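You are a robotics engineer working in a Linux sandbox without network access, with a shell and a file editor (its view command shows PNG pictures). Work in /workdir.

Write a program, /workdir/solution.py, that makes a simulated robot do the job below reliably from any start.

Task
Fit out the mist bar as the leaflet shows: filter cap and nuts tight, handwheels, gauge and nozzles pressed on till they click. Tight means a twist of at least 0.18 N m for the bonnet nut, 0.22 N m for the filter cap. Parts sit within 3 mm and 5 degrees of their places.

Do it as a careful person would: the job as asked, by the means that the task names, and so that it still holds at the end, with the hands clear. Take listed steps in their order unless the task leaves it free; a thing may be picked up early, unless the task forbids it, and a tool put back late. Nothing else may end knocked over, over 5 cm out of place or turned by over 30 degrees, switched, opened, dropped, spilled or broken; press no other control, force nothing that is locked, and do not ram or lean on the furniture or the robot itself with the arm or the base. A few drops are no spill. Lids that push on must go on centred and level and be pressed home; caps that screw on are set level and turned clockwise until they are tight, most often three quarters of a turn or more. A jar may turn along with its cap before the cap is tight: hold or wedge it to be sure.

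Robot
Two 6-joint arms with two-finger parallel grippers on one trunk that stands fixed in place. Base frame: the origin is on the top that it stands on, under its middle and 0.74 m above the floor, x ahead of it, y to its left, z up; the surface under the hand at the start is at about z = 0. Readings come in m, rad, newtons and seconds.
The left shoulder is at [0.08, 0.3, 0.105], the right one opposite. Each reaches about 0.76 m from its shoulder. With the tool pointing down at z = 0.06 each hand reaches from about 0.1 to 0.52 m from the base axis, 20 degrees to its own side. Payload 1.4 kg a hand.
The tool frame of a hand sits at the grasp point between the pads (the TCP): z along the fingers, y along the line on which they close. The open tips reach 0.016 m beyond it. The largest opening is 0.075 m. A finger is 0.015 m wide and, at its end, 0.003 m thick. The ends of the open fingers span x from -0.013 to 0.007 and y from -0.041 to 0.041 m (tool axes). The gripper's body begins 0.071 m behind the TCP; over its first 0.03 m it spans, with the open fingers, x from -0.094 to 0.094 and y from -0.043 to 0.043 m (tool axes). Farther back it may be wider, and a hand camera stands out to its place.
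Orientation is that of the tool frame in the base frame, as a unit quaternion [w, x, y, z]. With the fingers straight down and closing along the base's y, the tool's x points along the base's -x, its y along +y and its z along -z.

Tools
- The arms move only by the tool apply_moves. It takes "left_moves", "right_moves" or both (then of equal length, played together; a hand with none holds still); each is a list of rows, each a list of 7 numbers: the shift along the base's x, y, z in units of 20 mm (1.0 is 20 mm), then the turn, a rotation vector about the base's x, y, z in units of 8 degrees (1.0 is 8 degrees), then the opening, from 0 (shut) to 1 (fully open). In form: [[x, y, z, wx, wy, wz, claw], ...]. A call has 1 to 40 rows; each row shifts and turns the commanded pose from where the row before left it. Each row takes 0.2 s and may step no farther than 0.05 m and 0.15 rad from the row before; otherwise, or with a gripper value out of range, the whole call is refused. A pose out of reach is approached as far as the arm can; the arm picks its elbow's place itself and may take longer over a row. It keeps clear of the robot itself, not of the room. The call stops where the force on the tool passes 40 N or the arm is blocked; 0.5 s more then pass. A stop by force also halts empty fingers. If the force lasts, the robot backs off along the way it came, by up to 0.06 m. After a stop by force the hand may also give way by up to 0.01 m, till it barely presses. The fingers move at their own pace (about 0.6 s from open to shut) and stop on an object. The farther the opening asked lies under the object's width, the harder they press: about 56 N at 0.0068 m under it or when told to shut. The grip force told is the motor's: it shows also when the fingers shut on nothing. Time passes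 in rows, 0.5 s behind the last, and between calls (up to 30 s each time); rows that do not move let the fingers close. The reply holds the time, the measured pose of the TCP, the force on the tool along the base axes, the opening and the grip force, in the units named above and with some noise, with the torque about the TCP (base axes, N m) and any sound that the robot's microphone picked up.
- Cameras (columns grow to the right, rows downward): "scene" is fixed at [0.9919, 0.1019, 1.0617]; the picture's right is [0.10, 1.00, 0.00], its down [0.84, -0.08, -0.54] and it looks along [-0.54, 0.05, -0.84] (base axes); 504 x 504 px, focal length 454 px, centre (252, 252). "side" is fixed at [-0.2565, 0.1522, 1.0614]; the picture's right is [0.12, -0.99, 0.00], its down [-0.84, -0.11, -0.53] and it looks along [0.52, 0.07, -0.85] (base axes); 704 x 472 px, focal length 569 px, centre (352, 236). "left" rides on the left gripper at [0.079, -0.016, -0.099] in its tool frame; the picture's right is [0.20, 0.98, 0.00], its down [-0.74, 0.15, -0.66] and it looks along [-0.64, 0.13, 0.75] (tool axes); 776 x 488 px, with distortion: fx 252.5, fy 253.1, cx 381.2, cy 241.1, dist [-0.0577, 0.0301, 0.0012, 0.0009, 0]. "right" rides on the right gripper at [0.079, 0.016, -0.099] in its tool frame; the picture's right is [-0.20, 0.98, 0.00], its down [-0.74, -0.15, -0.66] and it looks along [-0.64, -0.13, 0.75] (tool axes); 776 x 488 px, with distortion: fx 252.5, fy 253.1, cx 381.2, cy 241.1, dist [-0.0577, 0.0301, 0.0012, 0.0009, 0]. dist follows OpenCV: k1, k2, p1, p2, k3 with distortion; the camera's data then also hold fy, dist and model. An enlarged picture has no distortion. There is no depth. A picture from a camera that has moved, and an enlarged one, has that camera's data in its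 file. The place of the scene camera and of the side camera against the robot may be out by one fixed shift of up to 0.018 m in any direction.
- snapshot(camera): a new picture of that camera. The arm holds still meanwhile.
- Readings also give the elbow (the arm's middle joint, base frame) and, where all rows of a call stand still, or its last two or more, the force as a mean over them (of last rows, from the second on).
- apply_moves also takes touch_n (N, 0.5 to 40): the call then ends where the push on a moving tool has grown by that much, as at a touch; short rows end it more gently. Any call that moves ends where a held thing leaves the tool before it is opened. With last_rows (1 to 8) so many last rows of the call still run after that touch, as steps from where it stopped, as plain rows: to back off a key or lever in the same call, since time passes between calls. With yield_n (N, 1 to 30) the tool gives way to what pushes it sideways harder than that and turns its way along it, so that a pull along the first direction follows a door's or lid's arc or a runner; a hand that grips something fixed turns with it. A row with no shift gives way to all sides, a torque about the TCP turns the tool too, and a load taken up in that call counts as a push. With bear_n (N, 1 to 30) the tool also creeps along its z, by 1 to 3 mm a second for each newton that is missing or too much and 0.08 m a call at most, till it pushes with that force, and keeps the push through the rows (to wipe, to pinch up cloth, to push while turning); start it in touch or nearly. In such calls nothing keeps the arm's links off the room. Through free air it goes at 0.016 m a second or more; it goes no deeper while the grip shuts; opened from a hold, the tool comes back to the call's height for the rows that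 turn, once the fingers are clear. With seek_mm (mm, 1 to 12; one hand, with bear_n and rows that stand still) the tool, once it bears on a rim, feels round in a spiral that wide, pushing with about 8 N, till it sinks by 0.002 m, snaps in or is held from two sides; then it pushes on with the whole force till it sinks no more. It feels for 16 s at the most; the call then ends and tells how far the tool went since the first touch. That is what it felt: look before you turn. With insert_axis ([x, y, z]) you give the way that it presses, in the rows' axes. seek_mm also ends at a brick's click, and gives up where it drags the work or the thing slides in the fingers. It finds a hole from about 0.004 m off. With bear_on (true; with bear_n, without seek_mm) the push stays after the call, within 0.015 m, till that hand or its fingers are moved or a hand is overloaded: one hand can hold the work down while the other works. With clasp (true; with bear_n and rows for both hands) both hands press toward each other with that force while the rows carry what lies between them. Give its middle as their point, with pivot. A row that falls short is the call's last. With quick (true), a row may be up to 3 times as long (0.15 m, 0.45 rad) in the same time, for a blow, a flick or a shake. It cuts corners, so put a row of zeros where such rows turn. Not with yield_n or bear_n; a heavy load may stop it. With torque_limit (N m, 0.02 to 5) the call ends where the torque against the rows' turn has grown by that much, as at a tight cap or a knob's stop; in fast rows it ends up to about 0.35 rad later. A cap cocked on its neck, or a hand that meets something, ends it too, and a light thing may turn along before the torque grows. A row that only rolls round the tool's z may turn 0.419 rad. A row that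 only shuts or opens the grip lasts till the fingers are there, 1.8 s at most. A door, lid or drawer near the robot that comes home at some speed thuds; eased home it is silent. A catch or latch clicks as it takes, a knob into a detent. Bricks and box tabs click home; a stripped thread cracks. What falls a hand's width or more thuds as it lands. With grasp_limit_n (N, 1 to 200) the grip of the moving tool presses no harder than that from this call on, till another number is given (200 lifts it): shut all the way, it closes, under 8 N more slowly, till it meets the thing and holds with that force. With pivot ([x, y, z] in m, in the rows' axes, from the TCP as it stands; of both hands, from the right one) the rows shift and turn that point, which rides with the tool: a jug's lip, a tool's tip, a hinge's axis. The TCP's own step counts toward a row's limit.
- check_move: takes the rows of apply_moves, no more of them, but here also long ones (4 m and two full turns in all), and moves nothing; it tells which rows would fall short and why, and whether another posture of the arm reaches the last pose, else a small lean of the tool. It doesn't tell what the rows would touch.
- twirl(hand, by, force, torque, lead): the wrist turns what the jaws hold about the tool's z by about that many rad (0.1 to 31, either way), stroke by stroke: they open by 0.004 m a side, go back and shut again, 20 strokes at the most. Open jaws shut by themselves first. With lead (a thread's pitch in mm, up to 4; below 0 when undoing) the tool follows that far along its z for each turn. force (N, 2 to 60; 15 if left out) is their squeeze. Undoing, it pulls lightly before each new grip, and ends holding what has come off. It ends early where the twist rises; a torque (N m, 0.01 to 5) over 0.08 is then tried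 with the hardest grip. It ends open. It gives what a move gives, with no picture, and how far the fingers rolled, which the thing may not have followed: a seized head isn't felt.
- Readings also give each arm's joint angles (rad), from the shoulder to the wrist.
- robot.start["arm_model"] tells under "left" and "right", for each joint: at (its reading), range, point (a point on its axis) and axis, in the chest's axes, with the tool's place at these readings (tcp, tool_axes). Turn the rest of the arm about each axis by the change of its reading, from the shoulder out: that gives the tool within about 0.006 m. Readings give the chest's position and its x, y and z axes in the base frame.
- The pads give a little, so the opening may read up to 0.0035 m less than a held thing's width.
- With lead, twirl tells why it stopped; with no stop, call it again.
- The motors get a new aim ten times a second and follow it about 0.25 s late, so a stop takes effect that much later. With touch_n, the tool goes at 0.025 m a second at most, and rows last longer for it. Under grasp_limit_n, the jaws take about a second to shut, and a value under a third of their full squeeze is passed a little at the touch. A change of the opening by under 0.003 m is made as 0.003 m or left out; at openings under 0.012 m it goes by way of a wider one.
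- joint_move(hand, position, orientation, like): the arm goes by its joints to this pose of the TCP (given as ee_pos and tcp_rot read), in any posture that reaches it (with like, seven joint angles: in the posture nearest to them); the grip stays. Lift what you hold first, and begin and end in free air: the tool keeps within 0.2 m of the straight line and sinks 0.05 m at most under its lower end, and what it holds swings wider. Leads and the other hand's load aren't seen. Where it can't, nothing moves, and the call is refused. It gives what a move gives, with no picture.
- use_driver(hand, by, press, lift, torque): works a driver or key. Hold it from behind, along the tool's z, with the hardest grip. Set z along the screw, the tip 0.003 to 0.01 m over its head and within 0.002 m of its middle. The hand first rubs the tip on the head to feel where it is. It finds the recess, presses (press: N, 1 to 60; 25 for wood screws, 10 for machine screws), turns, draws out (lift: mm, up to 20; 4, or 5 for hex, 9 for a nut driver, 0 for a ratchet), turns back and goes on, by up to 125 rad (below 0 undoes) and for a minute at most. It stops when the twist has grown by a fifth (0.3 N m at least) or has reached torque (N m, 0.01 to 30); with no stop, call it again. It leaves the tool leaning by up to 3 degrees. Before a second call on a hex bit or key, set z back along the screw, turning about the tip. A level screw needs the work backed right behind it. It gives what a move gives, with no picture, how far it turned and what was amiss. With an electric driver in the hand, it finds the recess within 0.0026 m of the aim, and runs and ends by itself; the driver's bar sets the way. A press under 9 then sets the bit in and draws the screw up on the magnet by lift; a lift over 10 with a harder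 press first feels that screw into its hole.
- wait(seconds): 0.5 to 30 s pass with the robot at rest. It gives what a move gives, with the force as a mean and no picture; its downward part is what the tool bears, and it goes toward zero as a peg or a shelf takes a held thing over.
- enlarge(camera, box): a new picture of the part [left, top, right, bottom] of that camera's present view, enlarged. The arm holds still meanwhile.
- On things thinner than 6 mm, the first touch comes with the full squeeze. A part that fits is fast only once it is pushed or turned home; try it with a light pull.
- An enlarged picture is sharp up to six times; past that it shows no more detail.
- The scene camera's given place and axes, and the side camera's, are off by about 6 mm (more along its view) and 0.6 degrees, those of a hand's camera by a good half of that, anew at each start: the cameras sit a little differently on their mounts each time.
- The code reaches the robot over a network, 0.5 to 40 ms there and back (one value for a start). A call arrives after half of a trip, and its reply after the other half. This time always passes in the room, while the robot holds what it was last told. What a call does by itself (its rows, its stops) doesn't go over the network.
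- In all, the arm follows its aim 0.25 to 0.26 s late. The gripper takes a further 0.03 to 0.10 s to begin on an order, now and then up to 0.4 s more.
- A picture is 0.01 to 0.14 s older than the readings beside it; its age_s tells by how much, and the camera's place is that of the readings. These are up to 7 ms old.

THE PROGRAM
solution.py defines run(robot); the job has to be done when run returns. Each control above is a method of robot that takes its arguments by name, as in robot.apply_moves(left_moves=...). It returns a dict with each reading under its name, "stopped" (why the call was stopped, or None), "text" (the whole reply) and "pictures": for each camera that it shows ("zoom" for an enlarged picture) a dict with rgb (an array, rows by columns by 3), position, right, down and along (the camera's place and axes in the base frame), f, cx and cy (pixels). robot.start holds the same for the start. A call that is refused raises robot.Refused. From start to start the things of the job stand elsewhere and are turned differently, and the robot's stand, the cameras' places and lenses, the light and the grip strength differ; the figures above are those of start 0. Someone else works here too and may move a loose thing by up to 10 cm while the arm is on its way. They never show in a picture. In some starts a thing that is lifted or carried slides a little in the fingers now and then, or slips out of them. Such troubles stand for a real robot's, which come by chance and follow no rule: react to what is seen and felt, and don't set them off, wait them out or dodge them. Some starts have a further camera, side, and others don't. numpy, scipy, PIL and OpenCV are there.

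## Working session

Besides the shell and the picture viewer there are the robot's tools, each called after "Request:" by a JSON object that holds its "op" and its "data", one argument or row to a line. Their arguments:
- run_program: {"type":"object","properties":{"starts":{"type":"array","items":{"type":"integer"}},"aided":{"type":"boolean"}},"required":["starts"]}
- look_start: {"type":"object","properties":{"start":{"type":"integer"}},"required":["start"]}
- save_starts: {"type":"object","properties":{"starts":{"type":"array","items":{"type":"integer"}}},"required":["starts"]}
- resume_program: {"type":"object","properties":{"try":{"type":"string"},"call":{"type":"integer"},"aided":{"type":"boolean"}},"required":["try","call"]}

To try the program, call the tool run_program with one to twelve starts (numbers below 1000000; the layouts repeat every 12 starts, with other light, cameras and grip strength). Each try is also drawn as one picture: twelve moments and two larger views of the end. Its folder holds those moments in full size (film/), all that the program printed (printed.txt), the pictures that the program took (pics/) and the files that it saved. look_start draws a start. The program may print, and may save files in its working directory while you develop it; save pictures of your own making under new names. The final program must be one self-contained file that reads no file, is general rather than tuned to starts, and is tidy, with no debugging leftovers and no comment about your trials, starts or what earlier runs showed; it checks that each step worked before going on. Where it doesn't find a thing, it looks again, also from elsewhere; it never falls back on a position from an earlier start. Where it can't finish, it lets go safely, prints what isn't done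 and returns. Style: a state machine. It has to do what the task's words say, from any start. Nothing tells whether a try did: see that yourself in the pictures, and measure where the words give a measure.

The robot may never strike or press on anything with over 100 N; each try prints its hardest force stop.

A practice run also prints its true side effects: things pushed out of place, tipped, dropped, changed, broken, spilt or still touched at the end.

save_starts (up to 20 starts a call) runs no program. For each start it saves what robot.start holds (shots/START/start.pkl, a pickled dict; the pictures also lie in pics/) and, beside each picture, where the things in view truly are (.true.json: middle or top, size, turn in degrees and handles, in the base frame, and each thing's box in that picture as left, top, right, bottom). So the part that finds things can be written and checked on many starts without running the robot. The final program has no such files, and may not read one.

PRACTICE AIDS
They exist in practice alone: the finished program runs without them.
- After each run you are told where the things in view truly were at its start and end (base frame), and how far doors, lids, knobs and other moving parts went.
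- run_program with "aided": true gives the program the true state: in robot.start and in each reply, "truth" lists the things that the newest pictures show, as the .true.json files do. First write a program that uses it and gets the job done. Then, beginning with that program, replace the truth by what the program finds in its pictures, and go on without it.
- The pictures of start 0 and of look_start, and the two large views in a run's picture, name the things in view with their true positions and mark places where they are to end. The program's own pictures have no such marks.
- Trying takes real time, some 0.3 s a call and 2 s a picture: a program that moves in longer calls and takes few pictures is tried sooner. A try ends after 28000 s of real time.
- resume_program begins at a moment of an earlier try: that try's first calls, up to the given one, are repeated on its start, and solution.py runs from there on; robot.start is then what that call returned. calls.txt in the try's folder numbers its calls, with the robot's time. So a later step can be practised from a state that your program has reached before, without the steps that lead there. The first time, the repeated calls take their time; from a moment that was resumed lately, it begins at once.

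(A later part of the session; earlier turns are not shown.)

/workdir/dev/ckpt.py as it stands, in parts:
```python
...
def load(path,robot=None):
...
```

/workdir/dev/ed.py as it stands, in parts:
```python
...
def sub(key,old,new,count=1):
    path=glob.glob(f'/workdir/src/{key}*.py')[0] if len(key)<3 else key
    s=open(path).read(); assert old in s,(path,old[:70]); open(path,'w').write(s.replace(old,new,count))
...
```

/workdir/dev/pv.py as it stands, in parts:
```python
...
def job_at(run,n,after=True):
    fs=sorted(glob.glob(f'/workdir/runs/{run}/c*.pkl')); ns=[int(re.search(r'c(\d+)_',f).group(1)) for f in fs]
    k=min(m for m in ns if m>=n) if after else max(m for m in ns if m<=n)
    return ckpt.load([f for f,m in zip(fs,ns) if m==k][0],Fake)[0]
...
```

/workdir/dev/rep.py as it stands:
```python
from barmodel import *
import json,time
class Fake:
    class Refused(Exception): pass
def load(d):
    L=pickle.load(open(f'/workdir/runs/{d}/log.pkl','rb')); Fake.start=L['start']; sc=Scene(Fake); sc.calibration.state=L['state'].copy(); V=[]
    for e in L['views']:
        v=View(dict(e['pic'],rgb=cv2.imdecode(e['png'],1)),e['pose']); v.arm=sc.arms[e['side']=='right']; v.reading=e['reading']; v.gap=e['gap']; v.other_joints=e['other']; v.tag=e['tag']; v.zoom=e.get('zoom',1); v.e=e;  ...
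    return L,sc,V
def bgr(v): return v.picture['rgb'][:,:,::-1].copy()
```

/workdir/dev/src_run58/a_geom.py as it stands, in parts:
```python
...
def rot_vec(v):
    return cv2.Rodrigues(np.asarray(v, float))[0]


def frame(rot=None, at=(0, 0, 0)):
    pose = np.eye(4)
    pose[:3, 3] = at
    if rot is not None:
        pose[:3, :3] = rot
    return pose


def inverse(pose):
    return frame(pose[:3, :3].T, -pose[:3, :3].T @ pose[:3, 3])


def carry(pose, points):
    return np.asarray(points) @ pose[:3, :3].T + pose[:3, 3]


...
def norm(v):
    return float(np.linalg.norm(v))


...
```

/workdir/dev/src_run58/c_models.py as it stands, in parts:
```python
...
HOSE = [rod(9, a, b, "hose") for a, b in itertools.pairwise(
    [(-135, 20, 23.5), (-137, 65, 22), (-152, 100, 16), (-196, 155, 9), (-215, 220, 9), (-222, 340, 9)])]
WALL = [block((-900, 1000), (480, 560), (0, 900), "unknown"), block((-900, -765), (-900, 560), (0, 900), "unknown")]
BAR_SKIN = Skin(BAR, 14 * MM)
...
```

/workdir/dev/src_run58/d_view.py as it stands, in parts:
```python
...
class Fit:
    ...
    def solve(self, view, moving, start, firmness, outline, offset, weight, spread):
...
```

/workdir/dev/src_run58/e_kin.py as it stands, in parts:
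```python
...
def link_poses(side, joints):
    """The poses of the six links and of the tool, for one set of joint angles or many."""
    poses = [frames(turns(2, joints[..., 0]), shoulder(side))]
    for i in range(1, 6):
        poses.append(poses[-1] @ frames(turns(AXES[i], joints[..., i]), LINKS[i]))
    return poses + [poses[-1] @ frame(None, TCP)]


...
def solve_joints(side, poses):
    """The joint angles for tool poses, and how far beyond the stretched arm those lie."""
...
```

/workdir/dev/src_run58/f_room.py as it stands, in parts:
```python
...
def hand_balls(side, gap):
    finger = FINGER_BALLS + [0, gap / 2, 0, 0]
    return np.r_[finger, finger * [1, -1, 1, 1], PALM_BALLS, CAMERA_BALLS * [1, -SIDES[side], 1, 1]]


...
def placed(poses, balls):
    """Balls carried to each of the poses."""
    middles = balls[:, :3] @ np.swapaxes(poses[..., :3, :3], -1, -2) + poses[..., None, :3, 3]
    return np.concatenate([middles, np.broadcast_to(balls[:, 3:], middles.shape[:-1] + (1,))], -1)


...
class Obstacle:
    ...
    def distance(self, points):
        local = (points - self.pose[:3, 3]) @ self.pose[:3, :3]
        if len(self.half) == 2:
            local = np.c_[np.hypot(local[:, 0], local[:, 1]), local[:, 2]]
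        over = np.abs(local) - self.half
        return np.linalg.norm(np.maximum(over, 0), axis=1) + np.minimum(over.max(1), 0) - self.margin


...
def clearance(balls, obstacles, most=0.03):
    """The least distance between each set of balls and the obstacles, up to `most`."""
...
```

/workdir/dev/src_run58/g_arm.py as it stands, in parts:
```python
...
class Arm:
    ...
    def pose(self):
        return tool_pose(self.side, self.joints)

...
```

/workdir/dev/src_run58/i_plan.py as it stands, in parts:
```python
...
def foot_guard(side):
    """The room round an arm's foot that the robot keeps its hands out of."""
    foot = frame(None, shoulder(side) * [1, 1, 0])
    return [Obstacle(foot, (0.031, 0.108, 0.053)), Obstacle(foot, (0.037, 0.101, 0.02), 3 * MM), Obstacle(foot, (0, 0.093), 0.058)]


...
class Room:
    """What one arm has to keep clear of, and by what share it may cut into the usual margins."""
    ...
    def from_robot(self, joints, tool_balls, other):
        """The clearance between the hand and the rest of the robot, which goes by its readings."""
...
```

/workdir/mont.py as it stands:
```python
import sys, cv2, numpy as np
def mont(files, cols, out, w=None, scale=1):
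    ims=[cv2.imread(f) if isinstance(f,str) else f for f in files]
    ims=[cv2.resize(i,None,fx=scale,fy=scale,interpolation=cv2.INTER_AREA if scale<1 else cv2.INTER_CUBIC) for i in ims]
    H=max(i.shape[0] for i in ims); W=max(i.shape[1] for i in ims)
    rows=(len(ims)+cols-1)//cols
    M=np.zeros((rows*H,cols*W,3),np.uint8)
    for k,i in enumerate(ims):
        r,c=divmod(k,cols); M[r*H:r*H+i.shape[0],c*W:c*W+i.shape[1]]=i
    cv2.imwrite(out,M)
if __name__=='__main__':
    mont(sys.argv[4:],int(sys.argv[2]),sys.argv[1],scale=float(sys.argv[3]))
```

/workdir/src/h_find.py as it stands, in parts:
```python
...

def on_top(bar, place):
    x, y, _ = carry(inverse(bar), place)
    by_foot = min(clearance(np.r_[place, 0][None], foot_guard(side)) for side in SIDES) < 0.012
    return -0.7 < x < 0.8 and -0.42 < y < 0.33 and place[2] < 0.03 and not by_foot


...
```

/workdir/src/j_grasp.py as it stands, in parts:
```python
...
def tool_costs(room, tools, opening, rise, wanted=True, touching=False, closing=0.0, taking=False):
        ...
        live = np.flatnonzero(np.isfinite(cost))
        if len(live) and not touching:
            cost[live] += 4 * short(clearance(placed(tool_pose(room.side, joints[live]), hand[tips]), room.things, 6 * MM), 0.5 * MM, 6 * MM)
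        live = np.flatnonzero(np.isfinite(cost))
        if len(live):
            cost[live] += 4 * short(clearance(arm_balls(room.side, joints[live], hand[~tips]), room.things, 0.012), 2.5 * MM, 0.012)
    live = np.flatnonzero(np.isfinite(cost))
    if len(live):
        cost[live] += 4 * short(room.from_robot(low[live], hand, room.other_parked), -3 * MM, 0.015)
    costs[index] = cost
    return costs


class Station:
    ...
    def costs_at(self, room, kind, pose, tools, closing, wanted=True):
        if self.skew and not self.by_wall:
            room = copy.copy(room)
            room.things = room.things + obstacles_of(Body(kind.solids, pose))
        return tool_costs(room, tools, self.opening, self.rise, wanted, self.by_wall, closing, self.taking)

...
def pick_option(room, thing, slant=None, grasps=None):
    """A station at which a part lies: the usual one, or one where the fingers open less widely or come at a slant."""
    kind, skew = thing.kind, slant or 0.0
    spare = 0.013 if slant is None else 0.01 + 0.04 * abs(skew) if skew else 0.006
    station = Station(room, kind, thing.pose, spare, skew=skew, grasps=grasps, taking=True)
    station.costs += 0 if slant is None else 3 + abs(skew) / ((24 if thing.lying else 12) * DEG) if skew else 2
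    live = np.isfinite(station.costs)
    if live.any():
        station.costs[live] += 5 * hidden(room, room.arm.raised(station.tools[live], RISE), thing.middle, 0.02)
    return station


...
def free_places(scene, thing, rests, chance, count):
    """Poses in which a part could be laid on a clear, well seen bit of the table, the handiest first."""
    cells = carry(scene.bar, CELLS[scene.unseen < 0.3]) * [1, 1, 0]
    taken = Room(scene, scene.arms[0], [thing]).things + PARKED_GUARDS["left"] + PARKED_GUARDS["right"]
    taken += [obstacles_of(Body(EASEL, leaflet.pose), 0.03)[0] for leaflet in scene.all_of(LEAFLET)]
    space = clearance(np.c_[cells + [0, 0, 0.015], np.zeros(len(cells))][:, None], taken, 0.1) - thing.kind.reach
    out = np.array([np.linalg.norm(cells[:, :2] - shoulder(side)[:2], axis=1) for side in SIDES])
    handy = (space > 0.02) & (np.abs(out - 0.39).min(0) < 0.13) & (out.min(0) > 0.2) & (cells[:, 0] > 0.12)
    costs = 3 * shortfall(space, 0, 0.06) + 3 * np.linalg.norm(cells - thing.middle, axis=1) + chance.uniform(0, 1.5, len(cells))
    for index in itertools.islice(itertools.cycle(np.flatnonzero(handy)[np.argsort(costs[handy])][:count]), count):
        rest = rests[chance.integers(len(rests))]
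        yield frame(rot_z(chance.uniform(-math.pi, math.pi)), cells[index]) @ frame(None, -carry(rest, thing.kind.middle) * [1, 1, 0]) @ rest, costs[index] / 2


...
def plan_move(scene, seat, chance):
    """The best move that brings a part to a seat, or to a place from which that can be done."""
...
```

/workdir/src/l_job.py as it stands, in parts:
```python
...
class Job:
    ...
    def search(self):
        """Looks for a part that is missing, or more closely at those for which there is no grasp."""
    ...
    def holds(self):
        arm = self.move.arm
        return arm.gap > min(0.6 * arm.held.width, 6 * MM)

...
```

```bash
cd /workdir/dev && cat > t134.py <<'E'
"""my self-collision model at the first refused row of each check_move"""
from pv import *
def parts(room,side,q,gap):
    hb=hand_balls(side,gap); links=link_poses(side,q); hand=placed(links[-1],hb)
    local=(hand[:,:3]-links[1][:3,3])@links[1][:3,:3]; local[:,2]-=np.clip(local[:,2],0,.26)
    own=np.linalg.norm(local+[7*MM,0,0],axis=-1)-hand[:,3]-.047
    out=[(own.min(),own.argmin())]
    for o in [foot_guard('left')[0],foot_guard('left')[2],foot_guard('right')[0],foot_guard('right')[2]]+STAND_GUARD:
        d=o.distance(hand[:,:3])-hand[:,3]; out.append((d.min(),d.argmin()))
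    return out,hand
names=['own','Lblock','Lbase','Rblock','Rbase','dome','dome2','pole']
print(len(FINGER_BALLS),len(PALM_BALLS),len(CAMERA_BALLS))
for run in sys.argv[1:]:
  log=pickle.load(open(f'/workdir/runs/{run}/log.pkl','rb'))['log']; pose={}; gap={}
  for e in log:
    if e['name']=='joint_move':
        a=e['args']; pose[a['hand']]=frame(Rotation.from_quat(np.roll(a['orientation'],-1)).as_matrix(),a['position'])
    if e['name'] in('apply_moves','check_move'):
        side='left' if 'left_moves' in e['args'] else 'right'
        if side not in pose: continue
        p=pose[side]; P=[p]
        for r in e['args'][side+'_moves']:
            p=frame(rot_vec(np.array(r[3:6])*8*DEG)@p[:3,:3],p[:3,3]+np.array(r[:3])*.02); P.append(p)
        if e['name']=='apply_moves': pose[side]=p; gap[side]=e['r'][side+'_finger_gap']; continue
        m=re.search(r'\(row (\d+): the arm would meet',e['r']['text']); s=''
        ks=[int(m.group(1))-1,int(m.group(1))] if m else range(len(P))
        res=[parts(None,side,solve_joints(side,P[k])[0],gap.get(side,.075)) for k in ks]
        if not m: res=[min(res,key=lambda r:min(x[0] for x in r[0]))]
        for out,hand in res:
            o=np.argsort([x[0] for x in out])[:2]
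            s+=' | '+' '.join(f'{names[i]} {out[i][0]*1e3:.0f} b{out[i][1]} {(hand[out[i][1],:3]*1e3).round().astype(int)}' for i in o[:1])+f' ({names[o[1]]} {out[o[1]][0]*1e3:.0f})'
        print(e['n'],side[0],'NO' if m else 'ok',round(gap.get(side,.075)*1e3),s)
E
python t134.py 058_start85 | head -50; grep -a "MOVE cartridge" ../runs/04[158]_start{25,37,49}/log.txt 2>/dev/null| cut -c1-170
```

```text
67 29 13
59 l ok 44  | pole 26 b175 [-12  58 287] (dome2 50)
376 l NO 36  | Lblock 4 b0 [ 75 191  58] (own 17) | Lblock -1 b0 [ 75 191  52] (own 15)
379 l NO 36  | Lblock 6 b67 [ 49 192  60] (own 6) | Lblock -0 b67 [ 49 193  54] (own 5)
383 r NO 36  | Lblock 8 b74 [ 64 183  58] (dome 24) | Lblock 5 b81 [ 62 187  58] (dome 23)
386 l NO 36  | Lblock 2 b1 [ 73 189  55] (own 5) | Lblock 0 b2 [ 72 190  54] (own 4)
389 l NO 36  | Lblock 6 b81 [ 54 191  61] (own 27) | Lblock 0 b81 [ 54 191  55] (own 24)
392 r NO 36  | Lblock 4 b67 [ 49 192  59] (Lbase 42) | Lblock -0 b67 [ 49 192  54] (Lbase 41)
395 l NO 36  | Lblock 6 b81 [ 67 191  60] (own 7) | Lblock 0 b81 [ 67 191  55] (own 4)
398 l NO 36  | Lblock 6 b0 [ 72 189  60] (own 11) | Lblock 2 b0 [ 72 189  54] (own 10)
401 r NO 36  | Lblock 6 b14 [ 52 186  58] (Lbase 39) | Lblock 4 b7 [ 47 188  56] (Lbase 38)
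404 r NO 36  | Lblock 2 b0 [ 44 189  56] (Lbase 40) | Lblock 1 b7 [ 49 190  54] (Lbase 38)
407 r ok 36  | dome -3 b175 [-27  54  74] (Lblock 1)
410 r NO 36  | dome2 3 b175 [-27  56  99] (Lblock 3) | Lblock 1 b15 [ 41 189  52] (dome2 4)
413 r NO 36  | Lblock 8 b16 [ 62 187  61] (Lbase 49) | Lblock 2 b14 [ 57 189  56] (Lbase 49)
416 r NO 36  | Lblock 4 b14 [ 59 193  59] (Lbase 30) | Lblock -2 b7 [ 52 193  53] (Lbase 27)
419 r NO 29  | Lblock 3 b74 [ 36 192  57] (Lbase 38) | Lblock -2 b67 [ 42 194  52] (Lbase 36)
422 r NO 36  | dome2 0 b175 [ 36  42 121] (pole 7) | dome2 -3 b175 [ 36  42 116] (pole 6)
425 r NO 29  | Lblock 6 b67 [ 50 189  60] (Lbase 36) | Lblock 1 b81 [ 37 189  54] (Lbase 32)
426 r ok 29  | pole 4 b175 [-13  56 144] (dome2 19)
430 l NO 29  | own 31 b175 [ 98 220 238] (Lblock 38) | own 32 b175 [ 91 211 236] (Lblock 33)
435 l NO 29  | Lblock 4 b14 [ 64 193  58] (own 28) | Lblock -2 b14 [ 64 193  53] (own 26)
438 l NO 29  | Lbase 5 b175 [129 289 130] (own 7) | Lbase 2 b175 [129 290 124] (own 5)
441 l NO 29  | Lblock 4 b0 [ 54 197  58] (own 23) | Lblock -2 b0 [ 54 197  52] (own 21)
444 l NO 43  | own 6 b175 [-15 280 116] (Lbase 7) | own 3 b175 [-16 285 106] (Lbase 4)
447 l NO 29  | Lblock 7 b14 [ 46 196  61] (own 23) | Lblock 2 b14 [ 46 197  56] (own 22)
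450 l NO 36  | Lblock 6 b81 [ 45 190  60] (own 26) | Lblock 1 b74 [ 50 194  55] (own 24)
453 l NO 36  | own 10 b175 [ 46 212 218] (Lblock 17) | own 10 b175 [ 46 212 214] (Lblock 13)
456 l NO 29  | Lblock 3 b67 [ 58 196  58] (own 23) | Lblock -3 b67 [ 58 196  52] (own 20)
459 l NO 29  | own 6 b55 [ 98 247 128] (Lbase 9) | own 1 b59 [102 251 107] (Lbase 2)
462 r ok 75  | Lblock 11 b89 [ 91 178  50] (dome2 38)
465 r ok 75  | Lblock 15 b14 [ 39 187  69] (dome2 27)
477 r ok 35  | Lblock 17 b81 [ 60 176  64] (dome2 41)
829 l ok 49  | Lbase 11 b175 [128 260 126] (own 14)
833 l ok 49  | Lbase 9 b175 [124 260 127] (own 11)
842 l ok 35  | own 16 b38 [128 360 110] (Lbase 20)
1047 l ok 50  | own 4 b38 [138 310 103] (Lbase 5)
1050 l ok 50  | Lbase 4 b0 [123 295   8] (own 9)
1062 l ok 37  | own 8 b37 [140 300 104] (Lbase 9)
1202 l ok 33  | own 46 b175 [ 60 286 282] (Lbase 115)
1208 l ok 33  | Rblock 88 b160 [ 197 -176  104] (Rbase 97)
1219 l ok 19  | Rblock 97 b162 [ 194 -176   99] (Rbase 102)
1338 r ok 19  | dome2 38 b175 [ 96  13 101] (dome 40)
1354 l ok 33  | Lblock 5 b54 [101 191  58] (Lbase 6)
1357 l ok 33  | Lblock 5 b54 [101 190  57] (Lbase 6)
1367 l ok 19  | Lbase 12 b157 [129 252  73] (own 15)
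../runs/041_start25/log.txt:272 t546 MOVE cartridge [467.9 113.9 29. ] left tilt 7.5 h [0. 0. 44.] skew 0 cost 0.0428 seat [210. 0. 40.5]
../runs/041_start25/log.txt:311 t601 MOVE cartridge [205.4 -8.6 29. ] left tilt 0 h [0. 0. 44.] skew 0 cost 0.0418 seat [140. 0. 40.5]
../runs/041_start25/log.txt:353 t662 MOVE cartridge [55.9 172.7 29. ] left tilt 0 h [0. 0. 44.] skew 0 cost 1.55 seat [0. 0. 40.5]
../runs/041_start25/log.txt:356 t665 MOVE cartridge [570.3 -39.4 29. ] left tilt 37.5 h [0. 0. 44.] skew 0 cost 2.27 seat [0. 0. 40.5]
../runs/041_start25/log.txt:394 t723 MOVE cartridge [55.9 172.7 29. ] left tilt 0 h [0. 0. 44.] skew 0 cost 3.16 seat [70. 0. 40.5]
../runs/041_start25/log.txt:397 t726 MOVE cartridge [55.9 172.7 29. ] left tilt 7.5 h [0. 0. 44.] skew 0 cost 4.07 seat [70. 0. 40.5]
../runs/041_start25/log.txt:400 t728 MOVE cartridge [55.9 172.7 29. ] left tilt 7.5 h [0. 0. 44.] skew 0 cost 4.08 seat [70. 0. 40.5]
../runs/041_start25/log.txt:403 t731 MOVE cartridge [55.9 172.7 29. ] left tilt 30 h [0. 0. 57.] skew 0 cost 5.3 seat [70. 0. 40.5]
../runs/041_start25/log.txt:406 t734 MOVE cartridge [55.9 172.7 29. ] left tilt 0 h [0. 0. 44.] skew 0 cost 6.01 seat [70. 0. 40.5]
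../runs/041_start25/log.txt:409 t736 MOVE cartridge [55.9 172.7 29. ] left tilt 30 h [0. 0. 50.5] skew 0 cost 6.44 seat [70. 0. 40.5]
../runs/041_start25/log.txt:412 t739 MOVE cartridge [55.9 172.7 29. ] left tilt 0 h [0. 0. 50.5] skew 0 cost 9.01 seat [70. 0. 40.5]
../runs/041_start25/log.txt:415 t741 MOVE cartridge [55.9 172.7 29. ] left tilt 30 h [0. 0. 57.] skew 0 cost 9.23 seat [70. 0. 40.5]
../runs/041_start25/log.txt:418 t744 MOVE cartridge [55.9 172.7 29. ] left tilt -15 h [0. 0. 44.] skew 0 cost 9.79 seat [70. 0. 40.5]
../runs/045_start37/log.txt:310 t568 MOVE cartridge [206. -9.7 29. ] left tilt 7.5 h [0. 0. 44.] skew 0 cost 0.0428 seat [210. 0. 40.5]
../runs/045_start37/log.txt:343 t624 MOVE cartridge [466.1 114.5 29. ] left tilt 7.5 h [0. 0. 44.] skew 0 cost 0.0428 seat [140. 0. 40.5]
../runs/045_start37/log.txt:380 t678 MOVE cartridge [565.8 -35.3 29. ] left tilt 37.5 h [0. 0. 44.] skew 0 cost 2.45 seat [0. 0. 40.5]
../runs/045_start37/log.txt:427 t741 MOVE cartridge [53.5 169.9 29. ] left tilt 0 h [0. 0. 44.] skew 0 cost 3.57 seat [70. 0. 40.5]
../runs/045_start37/log.txt:430 t744 MOVE cartridge [53.5 169.9 29. ] left tilt -7.5 h [0. 0. 37.5] skew 0 cost 6.12 seat [70. 0. 40.5]
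../runs/045_start37/log.txt:433 t747 MOVE cartridge [53.5 169.9 29. ] left tilt 30 h [0. 0. 57.] skew 0 cost 6.53 seat [70. 0. 40.5]
../runs/045_start37/log.txt:436 t750 MOVE cartridge [53.5 169.9 29. ] left tilt -7.5 h [0. 0. 57.] skew 0 cost 8.7 seat [70. 0. 40.5]
../runs/045_start37/log.txt:439 t752 MOVE cartridge [53.5 169.9 29. ] left tilt -7.5 h [0. 0. 44.] skew 0 cost 10.6 seat [70. 0. 40.5]
../runs/045_start37/log.txt:442 t755 MOVE cartridge [53.5 169.9 29. ] right tilt 37.5 h [0. 0. 44.] skew 0 cost 4.74 table [160.4 -41. 0. ]
../runs/045_start37/log.txt:446 t762 MOVE cartridge [53.5 169.9 29. ] right tilt 52.5 h [0. 0. 44.] skew 0 cost 9.05 seat [70. 0. 40.5]
../runs/045_start37/log.txt:449 t765 MOVE cartridge [53.5 169.9 29. ] right tilt -22.5 h [0. 0. 44.] skew 0 cost 5.65 table [135.4 -40.9 0. ]
../runs/045_start37/log.txt:452 t769 MOVE cartridge [53.5 169.9 29. ] right tilt 37.5 h [0. 0. 44.] skew 0 cost 6.08 table [185.4 -41.1 0. ]
../runs/045_start37/log.txt:458 t780 MOVE cartridge [54.5 172.9 29. ] right tilt 37.5 h [0. 0. 44.] skew 0 cost 11.9 table [135.6 9.2 0. ]
../runs/045_start37/log.txt:461 t802 MOVE cartridge [54.5 172.9 29. ] right tilt 52.5 h [0. 0. 44.] skew 0 cost 13 seat [70. 0. 40.5]
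../runs/045_start37/log.txt:464 t824 MOVE cartridge [54.5 172.9 29. ] right tilt 60 h [0. 0. 44.] skew 0 cost 12.5 seat [70. 0. 40.5]
../runs/045_start37/log.txt:467 t845 MOVE cartridge [54.5 172.9 29. ] right tilt -15 h [0. 0. 44.] skew 0 cost 13.7 table [186. 134. 0.]
../runs/045_start37/log.txt:470 t867 MOVE cartridge [54.5 172.9 29. ] right tilt -60 h [0. 0. 57.] skew 0 cost 13.7 table [185.4 -66. 0. ]
../runs/045_start37/log.txt:473 t888 MOVE cartridge [54.5 172.9 29. ] right tilt 0 h [0. 0. 44.] skew 0 cost 15 table [210.3 -91. 0. ]
../runs/045_start37/log.txt:476 t908 MOVE cartridge [54.5 172.9 29. ] right tilt 15 h [0. 0. 44.] skew 0 cost 15.6 table [160.4 -65.9 0. ]
../runs/045_start37/log.txt:479 t930 MOVE cartridge [54.5 172.9 29. ] right tilt -5 h [0. -2.9 41.4] skew 0 cost 16.2 table [223.2 -166.7 7.9]
../runs/045_start37/log.txt:507 t1002 MOVE cartridge [243.4 -136.2 11.6] right tilt 52.5 h [0. 0. 44.] skew 0 cost 5.66 seat [70. 0. 40.5]
../runs/048_start49/log.txt:261 t503 MOVE cartridge [206.3 -9.6 29. ] left tilt 0 h [0. 0. 44.] skew 0 cost 0.0406 seat [210. 0. 40.5]
../runs/048_start49/log.txt:295 t555 MOVE cartridge [465.9 114.2 29. ] left tilt 7.5 h [0. 0. 44.] skew 0 cost 0.0428 seat [140. 0. 40.5]
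../runs/048_start49/log.txt:331 t609 MOVE cartridge [564.1 -36.4 28.9] left tilt 37.5 h [0. 0. 44.] skew 0 cost 2.46 seat [0. 0. 40.5]
../runs/048_start49/log.txt:423 t719 MOVE cartridge [53.7 170.8 29. ] left tilt 0 h [0. 0. 44.] skew 0 cost 3.95 seat [70. 0. 40.5]
../runs/048_start49/log.txt:426 t722 MOVE cartridge [53.7 170.8 29. ] left tilt 37.5 h [0. 0. 57.] skew 0 cost 6.86 seat [70. 0. 40.5]
../runs/048_start49/log.txt:429 t725 MOVE cartridge [53.7 170.8 29. ] right tilt 52.5 h [0. 0. 44.] skew 0 cost 7.2 seat [70. 0. 40.5]
../runs/048_start49/log.txt:433 t732 MOVE cartridge [53.7 170.8 29. ] left tilt -7.5 h [0. 0. 57.] skew 0 cost 8.2 seat [70. 0. 40.5]
../runs/048_start49/log.txt:436 t735 MOVE cartridge [53.7 170.8 29. ] right tilt 52.5 h [0. 0. 44.] skew 0 cost 9.86 seat [70. 0. 40.5]
../runs/048_start49/log.txt:439 t738 MOVE cartridge [53.7 170.8 29. ] left tilt -7.5 h [0. 0. 57.] skew 0 cost 10.1 seat [70. 0. 40.5]
../runs/048_start49/log.txt:442 t741 MOVE cartridge [53.7 170.8 29. ] left tilt -15 h [0. 0. 37.5] skew 0 cost 10.2 seat [70. 0. 40.5]
```

```bash
cd /workdir
cp -r src dev/src_ctx20 && cat dev/ed.py && sed -n 215,331p src/g_arm.py
```

```text
import glob
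def sub(key,old,new,count=1):
    path=glob.glob(f'/workdir/src/{key}*.py')[0] if len(key)<3 else key
    s=open(path).read(); assert old in s,(path,old[:70]); open(path,'w').write(s.replace(old,new,count))
def redo(key,start,end,new):
    """replaces from the text start up to (not including) the text end"""
    path=glob.glob(f'/workdir/src/{key}*.py')[0]; s=open(path).read(); i=s.index(start); j=s.index(end,i+len(start)) if end else len(s); open(path,'w').write(s[:i]+new+s[j:])
        for _ in range(16):
            sunk = top - carry(self.pose, point)[2]
            wrist_gave, shoulder_lags = (self.joints[1] - first) * slope - sunk, ((aim - self.read - SAG)[1] - 1.25 * friction) * slope
            if depth - sunk < 0.6 * MM or wrist_gave > 1.3 * MM or shoulder_lags > 3 * MM:
                break
            aim[1] += np.clip(0.85 * (depth - sunk), 1.2 * MM, 3 * MM) / slope
            if not self.send([aim] * 2):
                return
        note('   dip', depth * 1e3, 'left', (depth - sunk) * 1e3, 'gave', wrist_gave * 1e3, 'calls', _, 'lead', (aim - self.read - SAG)[1] / friction)  #D
        aim[1] = self.read[1] + SAG[1]
        self.send([aim])

    def friction(self, torques):
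        """By how much the aim has to lead each joint to move it while it bears these torques."""
        return (FRICTION + FRICTION_PER_LOAD * np.abs(torques)) * self.stickiness

    def doubt_in_height(self, tool):
        """By how much the shoulder's friction may leave the tool above or below a pose."""
        joints = self.solve(tool)[0]
        return 2 * MM + self.friction(gravity(self.side, joints))[1] * abs(jacobian(self.side, joints)[2, 1]) / 2

    def slopes(self, point):
        """How a point of the tool moves with each joint."""
        slopes = jacobian(self.side, self.joints)
        return slopes[:3] + np.cross(slopes[3:].T, self.pose[:3, :3] @ point).T

    def line_to(self, pose, start=None):
        """The joint angles along a straight line to a pose of the tool."""
        start = self.pose if start is None else start
        span = step_between(start, pose)
        count = 1 + int(max(norm(span[:3]) / 0.004, norm(span[3:]) / 0.04))
        return solve_joints(self.side, np.array([stepped(start, span * (i + 1) / count) for i in range(count)]))[0]

    def go(self, pose, pace=0.015, **options):
        return self.follow((self.line_to(pose), pace), **options)

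    def unswung(self, pose, point):
        """A pose, leaned a little about a point of the tool where that spares a move of the base joint, which moves coarsely."""
        swing, wrist, pivot = self.joints[0], carry(pose, -TCP), carry(pose, point)
        sideways = np.array([-math.sin(swing), math.cos(swing), 0])
        axis = np.cross(wrist - pivot, sideways)
        lean = -axis * ((wrist - shoulder(self.side)) @ sideways) / (axis @ axis)
        return frame(rot_vec(lean), pivot) @ shifted(pose, -pivot) if norm(lean) < 1.3 * DEG else pose

    def nudge(self, point, goal, within):
        """Turns the wrist, which moves more finely than the arm, till a dip would take a point of the tool to a goal."""
        misses = [np.inf] * 2
        for _ in range(6):
            slopes, miss = self.slopes(point)[:, [1, 3, 4]], goal - carry(self.pose, point)
            turn = np.linalg.solve(slopes.T @ slopes + 0.01 ** 2 * np.eye(3), slopes.T @ miss)[1:]
            misses.append(norm(miss - slopes[:, 0] * miss[2] / slopes[2, 0]))
            if misses[-1] < within or misses[-1] > 0.9 * misses[-3] > 2 * within:
                break
            if not self.follow((self.joints + np.r_[0, 0, 0, np.clip(turn, -0.03, 0.03), 0], FAST)):
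                break
        return misses[-1] < within

    def creep(self, point, goal):
        """Lowers a point of the tool to a goal by small joint moves of the shoulder and the wrist, as rows make the
        nearly stretched arm jump. Tells whether it got there."""
        for _ in range(40):
            slopes, miss = self.slopes(point)[:, [1, 3, 4]], goal - carry(self.pose, point)
            lengths = np.linalg.norm(slopes, axis=0)
            left = np.maximum(np.linalg.solve(slopes.T @ slopes + 0.02 ** 2 * np.eye(3), slopes.T @ miss) * lengths, [0, -1, -1])
            note('   creep', miss * 1e3, left * 1e3, self.read[1:5] * 1e3, (self.aim - self.read)[1:5] * 1e3)  #D
            if np.abs(left).max() < 1.5 * MM or (self.aim - self.read)[1] > 0.08:
                break
            step = np.sign(left) * np.clip(0.3 * np.abs(left), MM, 4 * MM) * (np.abs(left) > MM)
            self.aim = self.aim + np.eye(6)[:, [1, 3, 4]] @ (step / lengths)
            self.anchor()
        return np.abs(left).max() < 4 * MM

    def grip(self, opening, **options):
        """Works the fingers while the arm stands still."""
        self.send([self.aim] * 3, opening, **options)

    def look(self, points=None, margin=0.01, closest=6):
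        """A picture from the hand, enlarged on some points (`closest` times at most) if any are given."""
        height, width = self.lens["rgb"].shape[:2]
        reading = (self.read, self.lag)
        pose = self.camera(reading)
        low, high = np.zeros(2), np.array([width, height], float)
        if points is not None:
            local = carry(inverse(pose), np.atleast_2d(points))
            depth = np.maximum(local[:, 2:], 0.03)
            slope = np.clip(local[:, :2] / depth, -1.5, 1.5)
            square = (slope ** 2).sum(1, keepdims=True)
            k1, k2 = self.lens["dist"][:2]
            pixels = slope * (1 + k1 * square + k2 * square ** 2) * self.lens["f"] + [self.lens["cx"], self.lens["cy"]]
            rim = margin / depth * self.lens["f"]
            first, last = (pixels - rim).min(0), (pixels + rim).max(0)
            half = high / 2 * np.clip(((last - first) / high).max(), 1 / closest, 1)
            middle = np.clip((first + last) / 2, half, high - half)
            low, high = np.maximum(middle - half, 0), np.minimum(middle + half, high)
        reply = self.robot.enlarge(camera=self.side, box=[*map(float, low), *map(float, high)])
        view = View(reply["pictures"]["zoom"], pose)
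        view.arm, view.reading, view.gap, view.zoom = self, reading, self.gap, width / (high - low)[0]
        return view


def pushing(point, force):
    """A downward push at a point."""
    return -force * np.r_[UP, np.cross(point, UP)]


def eased(side, path, pace):
    """The rows that lead along a path of joint angles, beginning and ending gently."""
    travel = np.linalg.norm(np.diff(tool_pose(side, path)[:, :3, 3], axis=0), axis=1)
    along = np.r_[0, np.cumsum(np.maximum(travel, 0.3 * np.linalg.norm(np.diff(path, axis=0), axis=1)) + 1e-9)]
    count = math.ceil(along[-1] / pace) + 2 * (along[-1] > pace)
    steps = np.minimum(np.minimum(np.arange(count) + 1, count - np.arange(count)), 3)
    return np.array([np.interp(np.cumsum(steps) / steps.sum() * along[-1], along, angles) for angles in path.T]).T


def picture_pose(picture):
    axes = np.c_[picture["right"], picture["down"], picture["along"]]
    return frame(Rotation.from_matrix(axes).as_matrix(), picture["position"])
```

```bash
cd /workdir/dev && python - <<'E'
from ed import *
sub('h','''def on_top(bar, place):
    x, y, _ = carry(inverse(bar), place)
    by_foot = min(clearance(np.r_[place, 0][None], foot_guard(side)) for side in SIDES) < 0.012
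    return -0.7 < x < 0.8 and -0.42 < y < 0.33 and place[2] < 0.03 and not by_foot
''','''def from_edge(places):
    """How far places, given against the bar, lie inside the edges of the bench."""
    return np.minimum(places[..., :2] - BENCH[0], BENCH[1] - places[..., :2]).min(-1)


def on_top(bar, place):
    by_foot = min(clearance(np.r_[place, 0][None], foot_guard(side)) for side in SIDES) < 0.012
    return from_edge(carry(inverse(bar), place)) > 0 and place[2] < 0.03 and not by_foot
''')
sub('c','(-215, 220, 9), (-222, 340, 9)])]\n','(-215, 220, 9), (-222, 340, 9), (-222, 440, 9)])]\nBENCH = np.array([(-650, -410), (730, 430)]) * MM\n')
sub('j','cells = carry(scene.bar, CELLS[scene.unseen < 0.3]) * [1, 1, 0]','cells = carry(scene.bar, CELLS[(scene.unseen < 0.3) & (from_edge(CELLS) > 0.15)]) * [1, 1, 0]')
sub('j','''        cost[live] += 4 * short(room.from_robot(low[live], hand, room.other_parked), -3 * MM, 0.015)
''','''        spare = room.from_robot(low[live], hand, room.other_parked)
        cost[live] += 4 * short(spare, -3 * MM, 0.015) + 2.5 * np.maximum(4 - spare / MM, 0)
''')
sub('j','''        if self.skew and not self.by_wall:
''','''        if (self.skew or self.opening < 2 * kind.radius + 5 * MM) and not self.by_wall:
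''')
sub('j','''if skew else 0.006
''','''if skew else 0.006 - 2 * (kind.radius - kind.holds[:, 0].max())
''')
E
cat > t135.py <<'E'
"""plan at a checkpoint: t135.py RUN call"""
from pv import *
import time
for a in sys.argv[1:]:
    run,n=a.split(':'); job=job_at(run,int(n)); sc=job.scene
    for arm in sc.arms: arm.failures=[]
    for k in range(3):
        t=time.time(); m=plan_move(sc,job.seat,job.chance)
        if m is None: print(run,None); break
        tool=m.pick.tool(m.grasp); room=Room(sc,m.arm,[m.thing]); q=m.arm.solve(tool)[0]
        print(run,m.thing.kind.name,(m.thing.middle*1e3).round(),m.arm.side,'tilt',round(m.pick.grasps.tilt[m.grasp]/DEG),'h',(m.pick.grasps.pinch[m.grasp]*1e3).round(),'skew',round(m.pick.skew/DEG),'open',round(m.pick.opening*1e3,1),'cost',round(m.cost,1),'seat' if m.seat else 'table','self',round(1e3*room.from_robot(q[None],hand_balls(m.arm.side,m.pick.opening),room.other_parked)[0],1),round(time.time()-t,1),'s')
        m.arm.failures.append((tool,8))
E
cat t23.py | head -20; python t135.py 058_start85:376 045_start37:430 048_start49:426 041_start25:397
```

```text
"""Direct pick->seat feasibility on the saved scenes."""
import os; os.environ['OMP_NUM_THREADS']=os.environ['OPENBLAS_NUM_THREADS']='1'
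from rep import *
import ckpt
def scene_of(s):
    sc=ckpt.load(f'/workdir/dev/scene{s}.pkl',Fake); ckpt.upgrade(sc); sc.floor=0; sc.astray=set()
    for a in sc.arms: a.read=PARKED.copy(); a.failures=[]; a.push=np.zeros(6)
    for t in sc.loose: t.solids=t.kind.solids; t.absences=0; t.blur=min(t.blur,.003); t.pose=frame(None,t.middle-t.kind.middle) if t.kind is RING else frame(None,t.middle*[1,1,0]) if t.kind in (NUT,WHEEL,CAP) else t.pose
    for k in FIXTURES+PARTS:
        for t in sorted(sc.all_of(k),key=lambda t:-t.sightings)[k.count:]: sc.loose.remove(t)
    return sc
if __name__=='__main__':
  t0=time.time(); print({k.name:len(grasps_of(k).cost) for k in PARTS},round(time.time()-t0,1))
  for s in map(int,sys.argv[1:]):
    sc=scene_of(s); t0=time.time(); line=[]
    for step in STEPS:
        for seat in step:
            opts=[]
            for arm in sc.arms:
                S=seat_station(Room(sc,arm),seat)
058_start85 cartridge [ 54. 170.  29.] right tilt 52 h [ 0.  0. 44.] skew 0 open 35.6 cost 6.4 seat self 6.4 1.2 s
058_start85 cartridge [ 54. 170.  29.] left tilt -15 h [ 0.  0. 44.] skew 0 open 35.6 cost 7.0 seat self 4.0 1.2 s
058_start85 cartridge [ 54. 170.  29.] right tilt 52 h [ 0.  0. 44.] skew 0 open 22.0 cost 9.0 seat self 5.3 1.1 s
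045_start37 cartridge [ 53. 170.  29.] left tilt -15 h [ 0.  0. 38.] skew 0 open 35.6 cost 7.2 seat self 4.4 1.1 s
045_start37 cartridge [ 53. 170.  29.] right tilt 52 h [ 0.  0. 44.] skew 0 open 22.0 cost 8.6 seat self 8.2 1.2 s
045_start37 cartridge [ 53. 170.  29.] right tilt 52 h [ 0.  0. 44.] skew 0 open 22.0 cost 9.4 seat self 4.6 1.3 s
048_start49 cartridge [ 54. 171.  29.] left tilt -15 h [ 0.  0. 38.] skew 0 open 35.6 cost 8.8 seat self 3.5 1.1 s
048_start49 cartridge [ 54. 171.  29.] right tilt 52 h [ 0.  0. 44.] skew 0 open 22.0 cost 8.9 seat self 7.4 1.3 s
048_start49 cartridge [ 54. 171.  29.] right tilt 52 h [ 0.  0. 44.] skew 0 open 22.0 cost 10.4 seat self 3.8 1.2 s
041_start25 cartridge [ 56. 173.  29.] right tilt 52 h [ 0.  0. 44.] skew 0 open 22.0 cost 9.3 seat self 4.5 1.1 s
041_start25 cartridge [ 56. 173.  29.] right tilt -52 h [ 0.  0. 50.] skew 0 open 22.0 cost 7.5 table self 4.3 1.6 s
041_start25 cartridge [ 56. 173.  29.] right tilt -15 h [ 0.  0. 50.] skew 0 open 22.0 cost 8.5 table self 4.8 1.5 s
```

```bash
cd /workdir/dev && python - <<'E'
from ed import *
sub('j','2.5 * np.maximum(4 - spare / MM, 0)','1.5 * np.maximum(7 - spare / MM, 0)')
E
python t135.py 058_start85:376 045_start37:430 048_start49:426 041_start25:397; cat resume.py; ls ../runs/058_start85/c037*
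```

```text
058_start85 cartridge [ 54. 170.  29.] right tilt 52 h [ 0.  0. 44.] skew 0 open 22.0 cost 8.2 seat self 9.0 1.2 s
058_start85 cartridge [ 54. 170.  29.] right tilt -52 h [ 0.  0. 50.] skew 0 open 22.0 cost 6.5 table self 8.8 1.5 s
058_start85 cartridge [ 54. 170.  29.] right tilt -7 h [ 0.  0. 50.] skew 0 open 22.0 cost 7.3 table self 7.5 1.5 s
045_start37 cartridge [ 53. 170.  29.] right tilt 52 h [ 0.  0. 44.] skew 0 open 22.0 cost 8.6 seat self 8.2 1.1 s
045_start37 cartridge [ 53. 170.  29.] right tilt -52 h [ 0.  0. 50.] skew 0 open 22.0 cost 6.7 table self 8.0 1.5 s
045_start37 cartridge [ 53. 170.  29.] right tilt -15 h [ 0.  0. 50.] skew 0 open 22.0 cost 7.6 table self 8.6 1.6 s
048_start49 cartridge [ 54. 171.  29.] right tilt 52 h [ 0.  0. 44.] skew 0 open 22.0 cost 8.9 seat self 7.4 8.1 s
048_start49 cartridge [ 54. 171.  29.] right tilt -52 h [ 0.  0. 50.] skew 0 open 22.0 cost 6.8 table self 7.2 8.7 s
048_start49 cartridge [ 54. 171.  29.] right tilt -15 h [ 0.  0. 50.] skew 0 open 22.0 cost 7.7 table self 7.8 9.2 s
041_start25 cartridge [ 56. 173.  29.] right tilt 38 h [ 0.  0. 50.] skew 0 open 22.0 cost 9.9 table self 6.0 8.3 s
041_start25 cartridge [ 56. 173.  29.] right tilt -30 h [ 0.  0. 50.] skew 0 open 22.0 cost 10.1 table self 5.9 8.0 s
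041_start25 cartridge [ 56. 173.  29.] left tilt -4 h [ 0.  0. 57.] skew 15 open 43.1 cost 11.5 table self 7.0 16.5 s
"""go(robot,[(checkpoint, first state or None, stop)...]): picks the checkpoint whose readings match robot.start"""
from drive import *
def go(robot,cases):
    def gap(c):
        job=ckpt.load('/workdir/runs/'+c[0],None)[0]
        return min(norm(np.subtract(a.reply[a.side+'_ee_pos'],robot.start[a.side+'_ee_pos'])) if a.side+'_ee_pos' in robot.start else 9 for a in job.scene.arms) if 0 else sum(norm(np.subtract(a.reply[a.side+'_ee_pos'],robot.start[a.side+'_ee_pos'])) for a in job.scene.arms if a.side+'_ee_pos' in robot.start)
    path,first,stop=min(cases,key=gap) if 'left_ee_pos' in robot.start else cases[0]
    print(path); drive(robot,resume='/workdir/runs/'+path,setup=first if callable(first) else lambda job:first,stop=stop)
def fitted(kind,n=1,limit=400):
    t=[]
    def stop(job,name):
        if DBG.spy.t: t.append(DBG.spy.t)
        return sum(x.kind is kind for x in job.scene.fitted)>=n or t and t[-1]-t[0]>limit
    return stop
def afresh(left):
    """setup for a try without checkpoints: everything counts as fitted but the seats STEPS[i][j] in left"""
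    def setup(job):
        keep=[STEPS[i][j] for i,j in left]
        job.scene.fitted=[Thing(s.kind,s.pose) for step in STEPS for s in step if s not in keep]
        job.todo=[[s for s in step if s in keep] for step in STEPS]
    return setup
def restart(robot,key,lift=None):
    """gives a resumed robot a full start again; prints the true things whose name holds key"""
    r=robot.wait(seconds=0.5); r['pictures']={}
    for side in SIDES:
        s=robot.snapshot(camera=side); r['pictures'][side]=s['pictures'][side]
        T=s.get('truth') or []; T=T.get('things',[]) if isinstance(T,dict) else T
        print(side,r[side+'_ee_pos'],r[side+'_tcp_rot'],r[side+'_finger_gap'],r[side+'_joint angles'],[(t.get('centre'),t.get('yaw')) for t in T if key in t['name']])
    if lift:
        robot.apply_moves(**{lift+'_moves':[[-0.2,0,1,0,0,0,0.4]]*7}); return restart(robot,key)
    robot.start=r
def adrift(setup):
    def both(job):
        setup(job)
        for a in job.scene.arms: a.adrift=True
    return both
../runs/058_start85/c0372_inspect.pkl
../runs/058_start85/c0373_accept.pkl
../runs/058_start85/c0373_approach.pkl
../runs/058_start85/c0373_choose.pkl
../runs/058_start85/c0376_approach.pkl
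../runs/058_start85/c0376_choose.pkl
../runs/058_start85/c0379_approach.pkl
../runs/058_start85/c0379_choose.pkl
```

```bash
cd /workdir && grep -a -n -i "gauge" runs/058_start95/log.txt | cut -c1-220; awk '/MOVE gauge/{f=1} f{print} /FITTED gauge/{exit}' runs/058_start95/log.txt | cut -c1-200 | grep -a -v -E "^[0-9]+ t[0-9]+ +(dip|again)" | tail -60
```

```text
1199:1051 t2164 MOVE gauge [163.6 -130.6 23.4] right tilt 22.5 h [0. 0. 36.1] skew 0 cost 0.4 seat [-67. 0. 40.5]
1202:1057 t2176 again gauge 1.45 0.674 0.732 [-0.3 -1.2 1. ]
1203:1057 t2176 again gauge 1.35 0.674 0.732 [-0.3 -1.2 1. ]
1219:1075 t2200 MOVE gauge [190.3 -101.9 15.3] left tilt 45 h [0. 0. 36.1] skew 0 cost 8.19 seat [-67. 0. 40.5]
1222:1081 t2215 again gauge 1.45 0 0.681 [0. 0. 0.]
1223:1081 t2215 again gauge 1.35 0 0.529 [2.9 -21.5 0. ]
1224:1081 t2215 again gauge 1.25 0 0.505 [-1.2 -17.5 -3.5]
1225:1081 t2215 again gauge 1.25 0 0.473 [-4.8 -14.7 4.3]
1226:1081 t2215 again gauge 1.25 0 0.547 [1.2 -14.4 3.5]
1227:1081 t2215 again gauge 1.25 0 0.621 [-0.2 -23.2 -4.2]
1228:1081 t2215 again gauge 1.25 0 0.64 [-1.6 -23. -11.6]
1229:1081 t2215 again gauge 1.25 0 0.643 [5.8 -19.6 1.6]
1230:1081 t2215 again gauge 0 0 0.465 [-1.5 -36. 0. ]
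1233:1081 t2215 MOVE gauge [169.9 -122.2 23.4] right tilt 30 h [0. 0. 36.1] skew 0 cost 4.66 seat [-67. 0. 40.5]
1236:1088 t2231 again gauge 1.45 0 0.0949 [0. 0. 0.]
1237:1088 t2231 again gauge 1.35 0 0.494 [0.7 -22.4 0. ]
1238:1088 t2231 again gauge 1.25 0 0.556 [7.2 -15.9 -7.8]
1239:1088 t2231 again gauge 1.25 0 0.557 [7.2 -20.4 -4. ]
1240:1088 t2231 again gauge 1.25 0 0.537 [3.9 0.2 -14.5]
1241:1088 t2231 again gauge 1.25 0 0.464 [-12.1 -3.8 -10.6]
1242:1088 t2231 again gauge 1.25 0 0.36 [-5.6 -8.3 0.2]
1243:1088 t2231 again gauge 1.25 0 0.319 [-9.7 -4.1 -2.3]
1244:1088 t2231 again gauge 0 0 1 [37.1 50.2 0. ]
1248:1093 t2235 MOVE gauge [169.9 -122.2 23.4] right tilt -7.5 h [0. 0. 36.1] skew 0 cost 2.21 seat [-67. 0. 40.5]
1251:1098 t2246 again gauge 1.45 0 -0.449 [0. 0. 0.]
1252:1098 t2246 again gauge 1.35 0 0.315 [20.9 22.4 0. ]
1253:1098 t2246 again gauge 1.25 0 0.702 [29.1 21.7 -2. ]
1254:1098 t2246 again gauge 1.25 0 0.247 [18. 25.8 -1.1]
1255:1098 t2246 again gauge 1.25 0 0.501 [28.5 16.6 -1.5]
1256:1098 t2246 again gauge 1.25 0 0.55 [1. 17.4 -5.4]
1257:1098 t2246 again gauge 1.25 0 0.571 [17.7 9. 0.2]
1258:1098 t2246 again gauge 1.25 0 0.697 [12.8 17.5 -7.1]
1259:1098 t2246 again gauge 0 0 1 [26.2 50.2 0. ]
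1263:1102 t2253 MOVE gauge [169.9 -122.2 23.4] left tilt 15 h [0. 0. 36.1] skew 0 cost 3.19 seat [-67. 0. 40.5]
1266:1109 t2275 again gauge 1.45 0 -0.354 [0. 0. 0.]
1267:1109 t2275 again gauge 1.35 0 0.301 [22.4 -20.9 0. ]
1268:1109 t2275 again gauge 1.25 1 1 [30.9 -1.3 -0.5]
1269:1109 t2275 again gauge 1.25 1 1 [31.4 6.5 0.7]
1270:1109 t2275 again gauge 1.25 1 1 [31.6 8.9 0.5]
1271:1109 t2275 again gauge 1.25 0 0.993 [13.9 9.6 0.4]
1272:1109 t2275 again gauge 1.25 0 0.779 [17.4 2.3 -3.4]
1273:1109 t2275 again gauge 1.25 0 0.78 [13.1 1.4 -2.4]
1274:1109 t2275 again gauge 0 1 1 [31.3 5.5 0.2]
1278:1114 t2279 no move for gauge []
1281:1116 t2285 no move for gauge []
1284:1118 t2289 no move for gauge []
1287:1120 t2294 no move for gauge []
1290:1122 t2298 no move for gauge []
1293:1124 t2302 no move for gauge []
1296:1128 t2306 no move for gauge []
1299:1131 t2311 no move for gauge []
1302:1134 t2317 MOVE gauge [58.4 -180.1 20.8] right tilt 90 h [0. 0. 36.1] skew 0 cost 9 table [293.2 -486.9 4. ]
1305:1140 t2337 again gauge 1.45 0 0.521 [0. 0. 0.]
1306:1140 t2337 again gauge 1.35 0 0.791 [-4.3 6.6 0. ]
1307:1140 t2337 again gauge 1.25 0.581 0.77 [-0.5 3.4 5.1]
1324:1163 t2375 again gauge 1.45 0.489 0.87 [-0.7 0.4 1.3]
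1325:1163 t2375 again gauge 1.35 0.51 0.852 [0.1 0.2 1.5]
1327:1163 t2375 MOVE gauge [281.8 -503.8 15.3] right tilt 22.5 h [0. 0. 36.1] skew 0 cost 0.422 seat [-67. 0. 40.5]
1330:1167 t2383 again gauge 1.45 0.623 0.806 [-0.5 1.7 2.1]
1331:1167 t2383 again gauge 1.35 0.623 0.806 [-0.5 1.7 2.1]
1362:1196 t2431 INSPECT gauge felt True seen True [0.3 -0.4 1.4] [0.1 0.2] 
1364:1196 t2431 FITTED gauge
1124 t2302 no move for gauge []
1124 t2302 > search
1128 t2306 > choose
1128 t2306 no move for gauge []
1128 t2306 > search
1131 t2311 > choose
1131 t2311 no move for gauge []
1131 t2311 > search
1134 t2317 > choose
1134 t2317 MOVE gauge [58.4 -180.1 20.8] right tilt 90 h [0. 0. 36.1] skew 0 cost 9 table [293.2 -486.9 4. ]
1134 t2317 > approach
1139 t2337 > aim
1140 t2337 seen [-0.5 3.4 0. ] slip [-0. 0. 5.1] arm off [0.2 -5.5 -1.1 -11.9 -1.1 -2.1]
1141 t2337 > reach
1142 t2341 near [-0.7 0.6 3.9] for 2.64
1146 t2345 stage [0.1 1. 0.2] 54.7 [1657.7 -197.2 2387.3 1037.6 -139.5 -600.1]
1146 t2345 down [0.1 1. 0.2] [-1. -0.1 0.5]
1146 t2345 > grasp
1147 t2346 gap 41 width 41.6 force 60 [-0. 0. 0. 0. 0. -0.]
1149 t2349 held 1 0.67 96 [0.5 0.4 0.3 1.2 -24.2 1.9] False
1149 t2349 sight  
1149 t2349 > bring
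1152 t2363 > put_down
1153 t2363 held 1 0.73 107 [-0.1 -0.1 0.5 0.4 -11. -4.4] False
1153 t2363 sight  
1159 t2370 put down [-1.1 0.4 2.3]
1163 t2375 > choose
1163 t2375 MOVE gauge [281.8 -503.8 15.3] right tilt 22.5 h [0. 0. 36.1] skew 0 cost 0.422 seat [-67. 0. 40.5]
1163 t2375 > approach
1166 t2383 > aim
1167 t2383 seen [0.1 1.6 0.2] slip [-0. 0. 2.3] arm off [-0.2 -2.3 -4. 1.1 -6.1 -14.7]
1167 t2383 > reach
1168 t2386 near [-0.9 -0.6 6. ] for 5.03
1172 t2390 stage [-0.2 -1.1 0.4] 54 [-1149.9 634.4 1662.7 1256.5 -525.8 801.1]
1172 t2390 down [-0.2 -1.1 0.4] [0.2 0.1 0.1]
1172 t2390 > grasp
1173 t2391 gap 40.3 width 41.6 force 59.7 [-0.1 -0.1 0. -0.1 -0. -0.4]
1175 t2394 held 1 0.76 112 [0. -0.2 0.4 12.1 -0.1 -4.2] False
1175 t2394 sight  
1175 t2394 > bring
1178 t2407 bar slip [-0.8 0.2 0.9]
1178 t2407 > align
1179 t2407 held 1 0.85 111 [0.2 0. -0.1 -0.5 2.1 0.2] False
1179 t2407 seat 0.64 71 [0.1 0.1 0.1]
1179 t2407 sight [1.7 -0.9 22.7 -10.1 6.7] 
1179 t2407 > enter
1181 t2410 nudged [0.5 1.4 22.9 -4.4 -1.8]
1187 t2416 > push_home
1188 t2419 F 0 [0.5 0. 2.5 1.5 -0.2] [-2.1 0.4 -1.1] 
1189 t2421 F 0 [0.4 0.4 2.2 1.8 -2.3] [-2.2 0. -3.9] 
1190 t2422 F 4 [0.1 0.9 2.4 1.7 -3.9] [-2. -0.3 -7.4] 
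1191 t2424 F 8 [-0.1 1.1 2.4 1.5 -5.1] [-1.7 -0.4 -11.1] 
1192 t2425 F 12 [-0.1 0.9 1.4 0.1 -5.3] [0.1 0. -13.5] heard: snap
1192 t2425 > release
1195 t2431 > inspect
1196 t2431 seat 0.53 27 [-0.8 1.7 -0.1]
1196 t2431 fitted 1 0.734 89.2 [-0.1 -0.5 1.4 -0.6 4.2 0. ]
1196 t2431 INSPECT gauge felt True seen True [0.3 -0.4 1.4] [0.1 0.2] 
1196 t2431 > accept
1196 t2431 FITTED gauge
```

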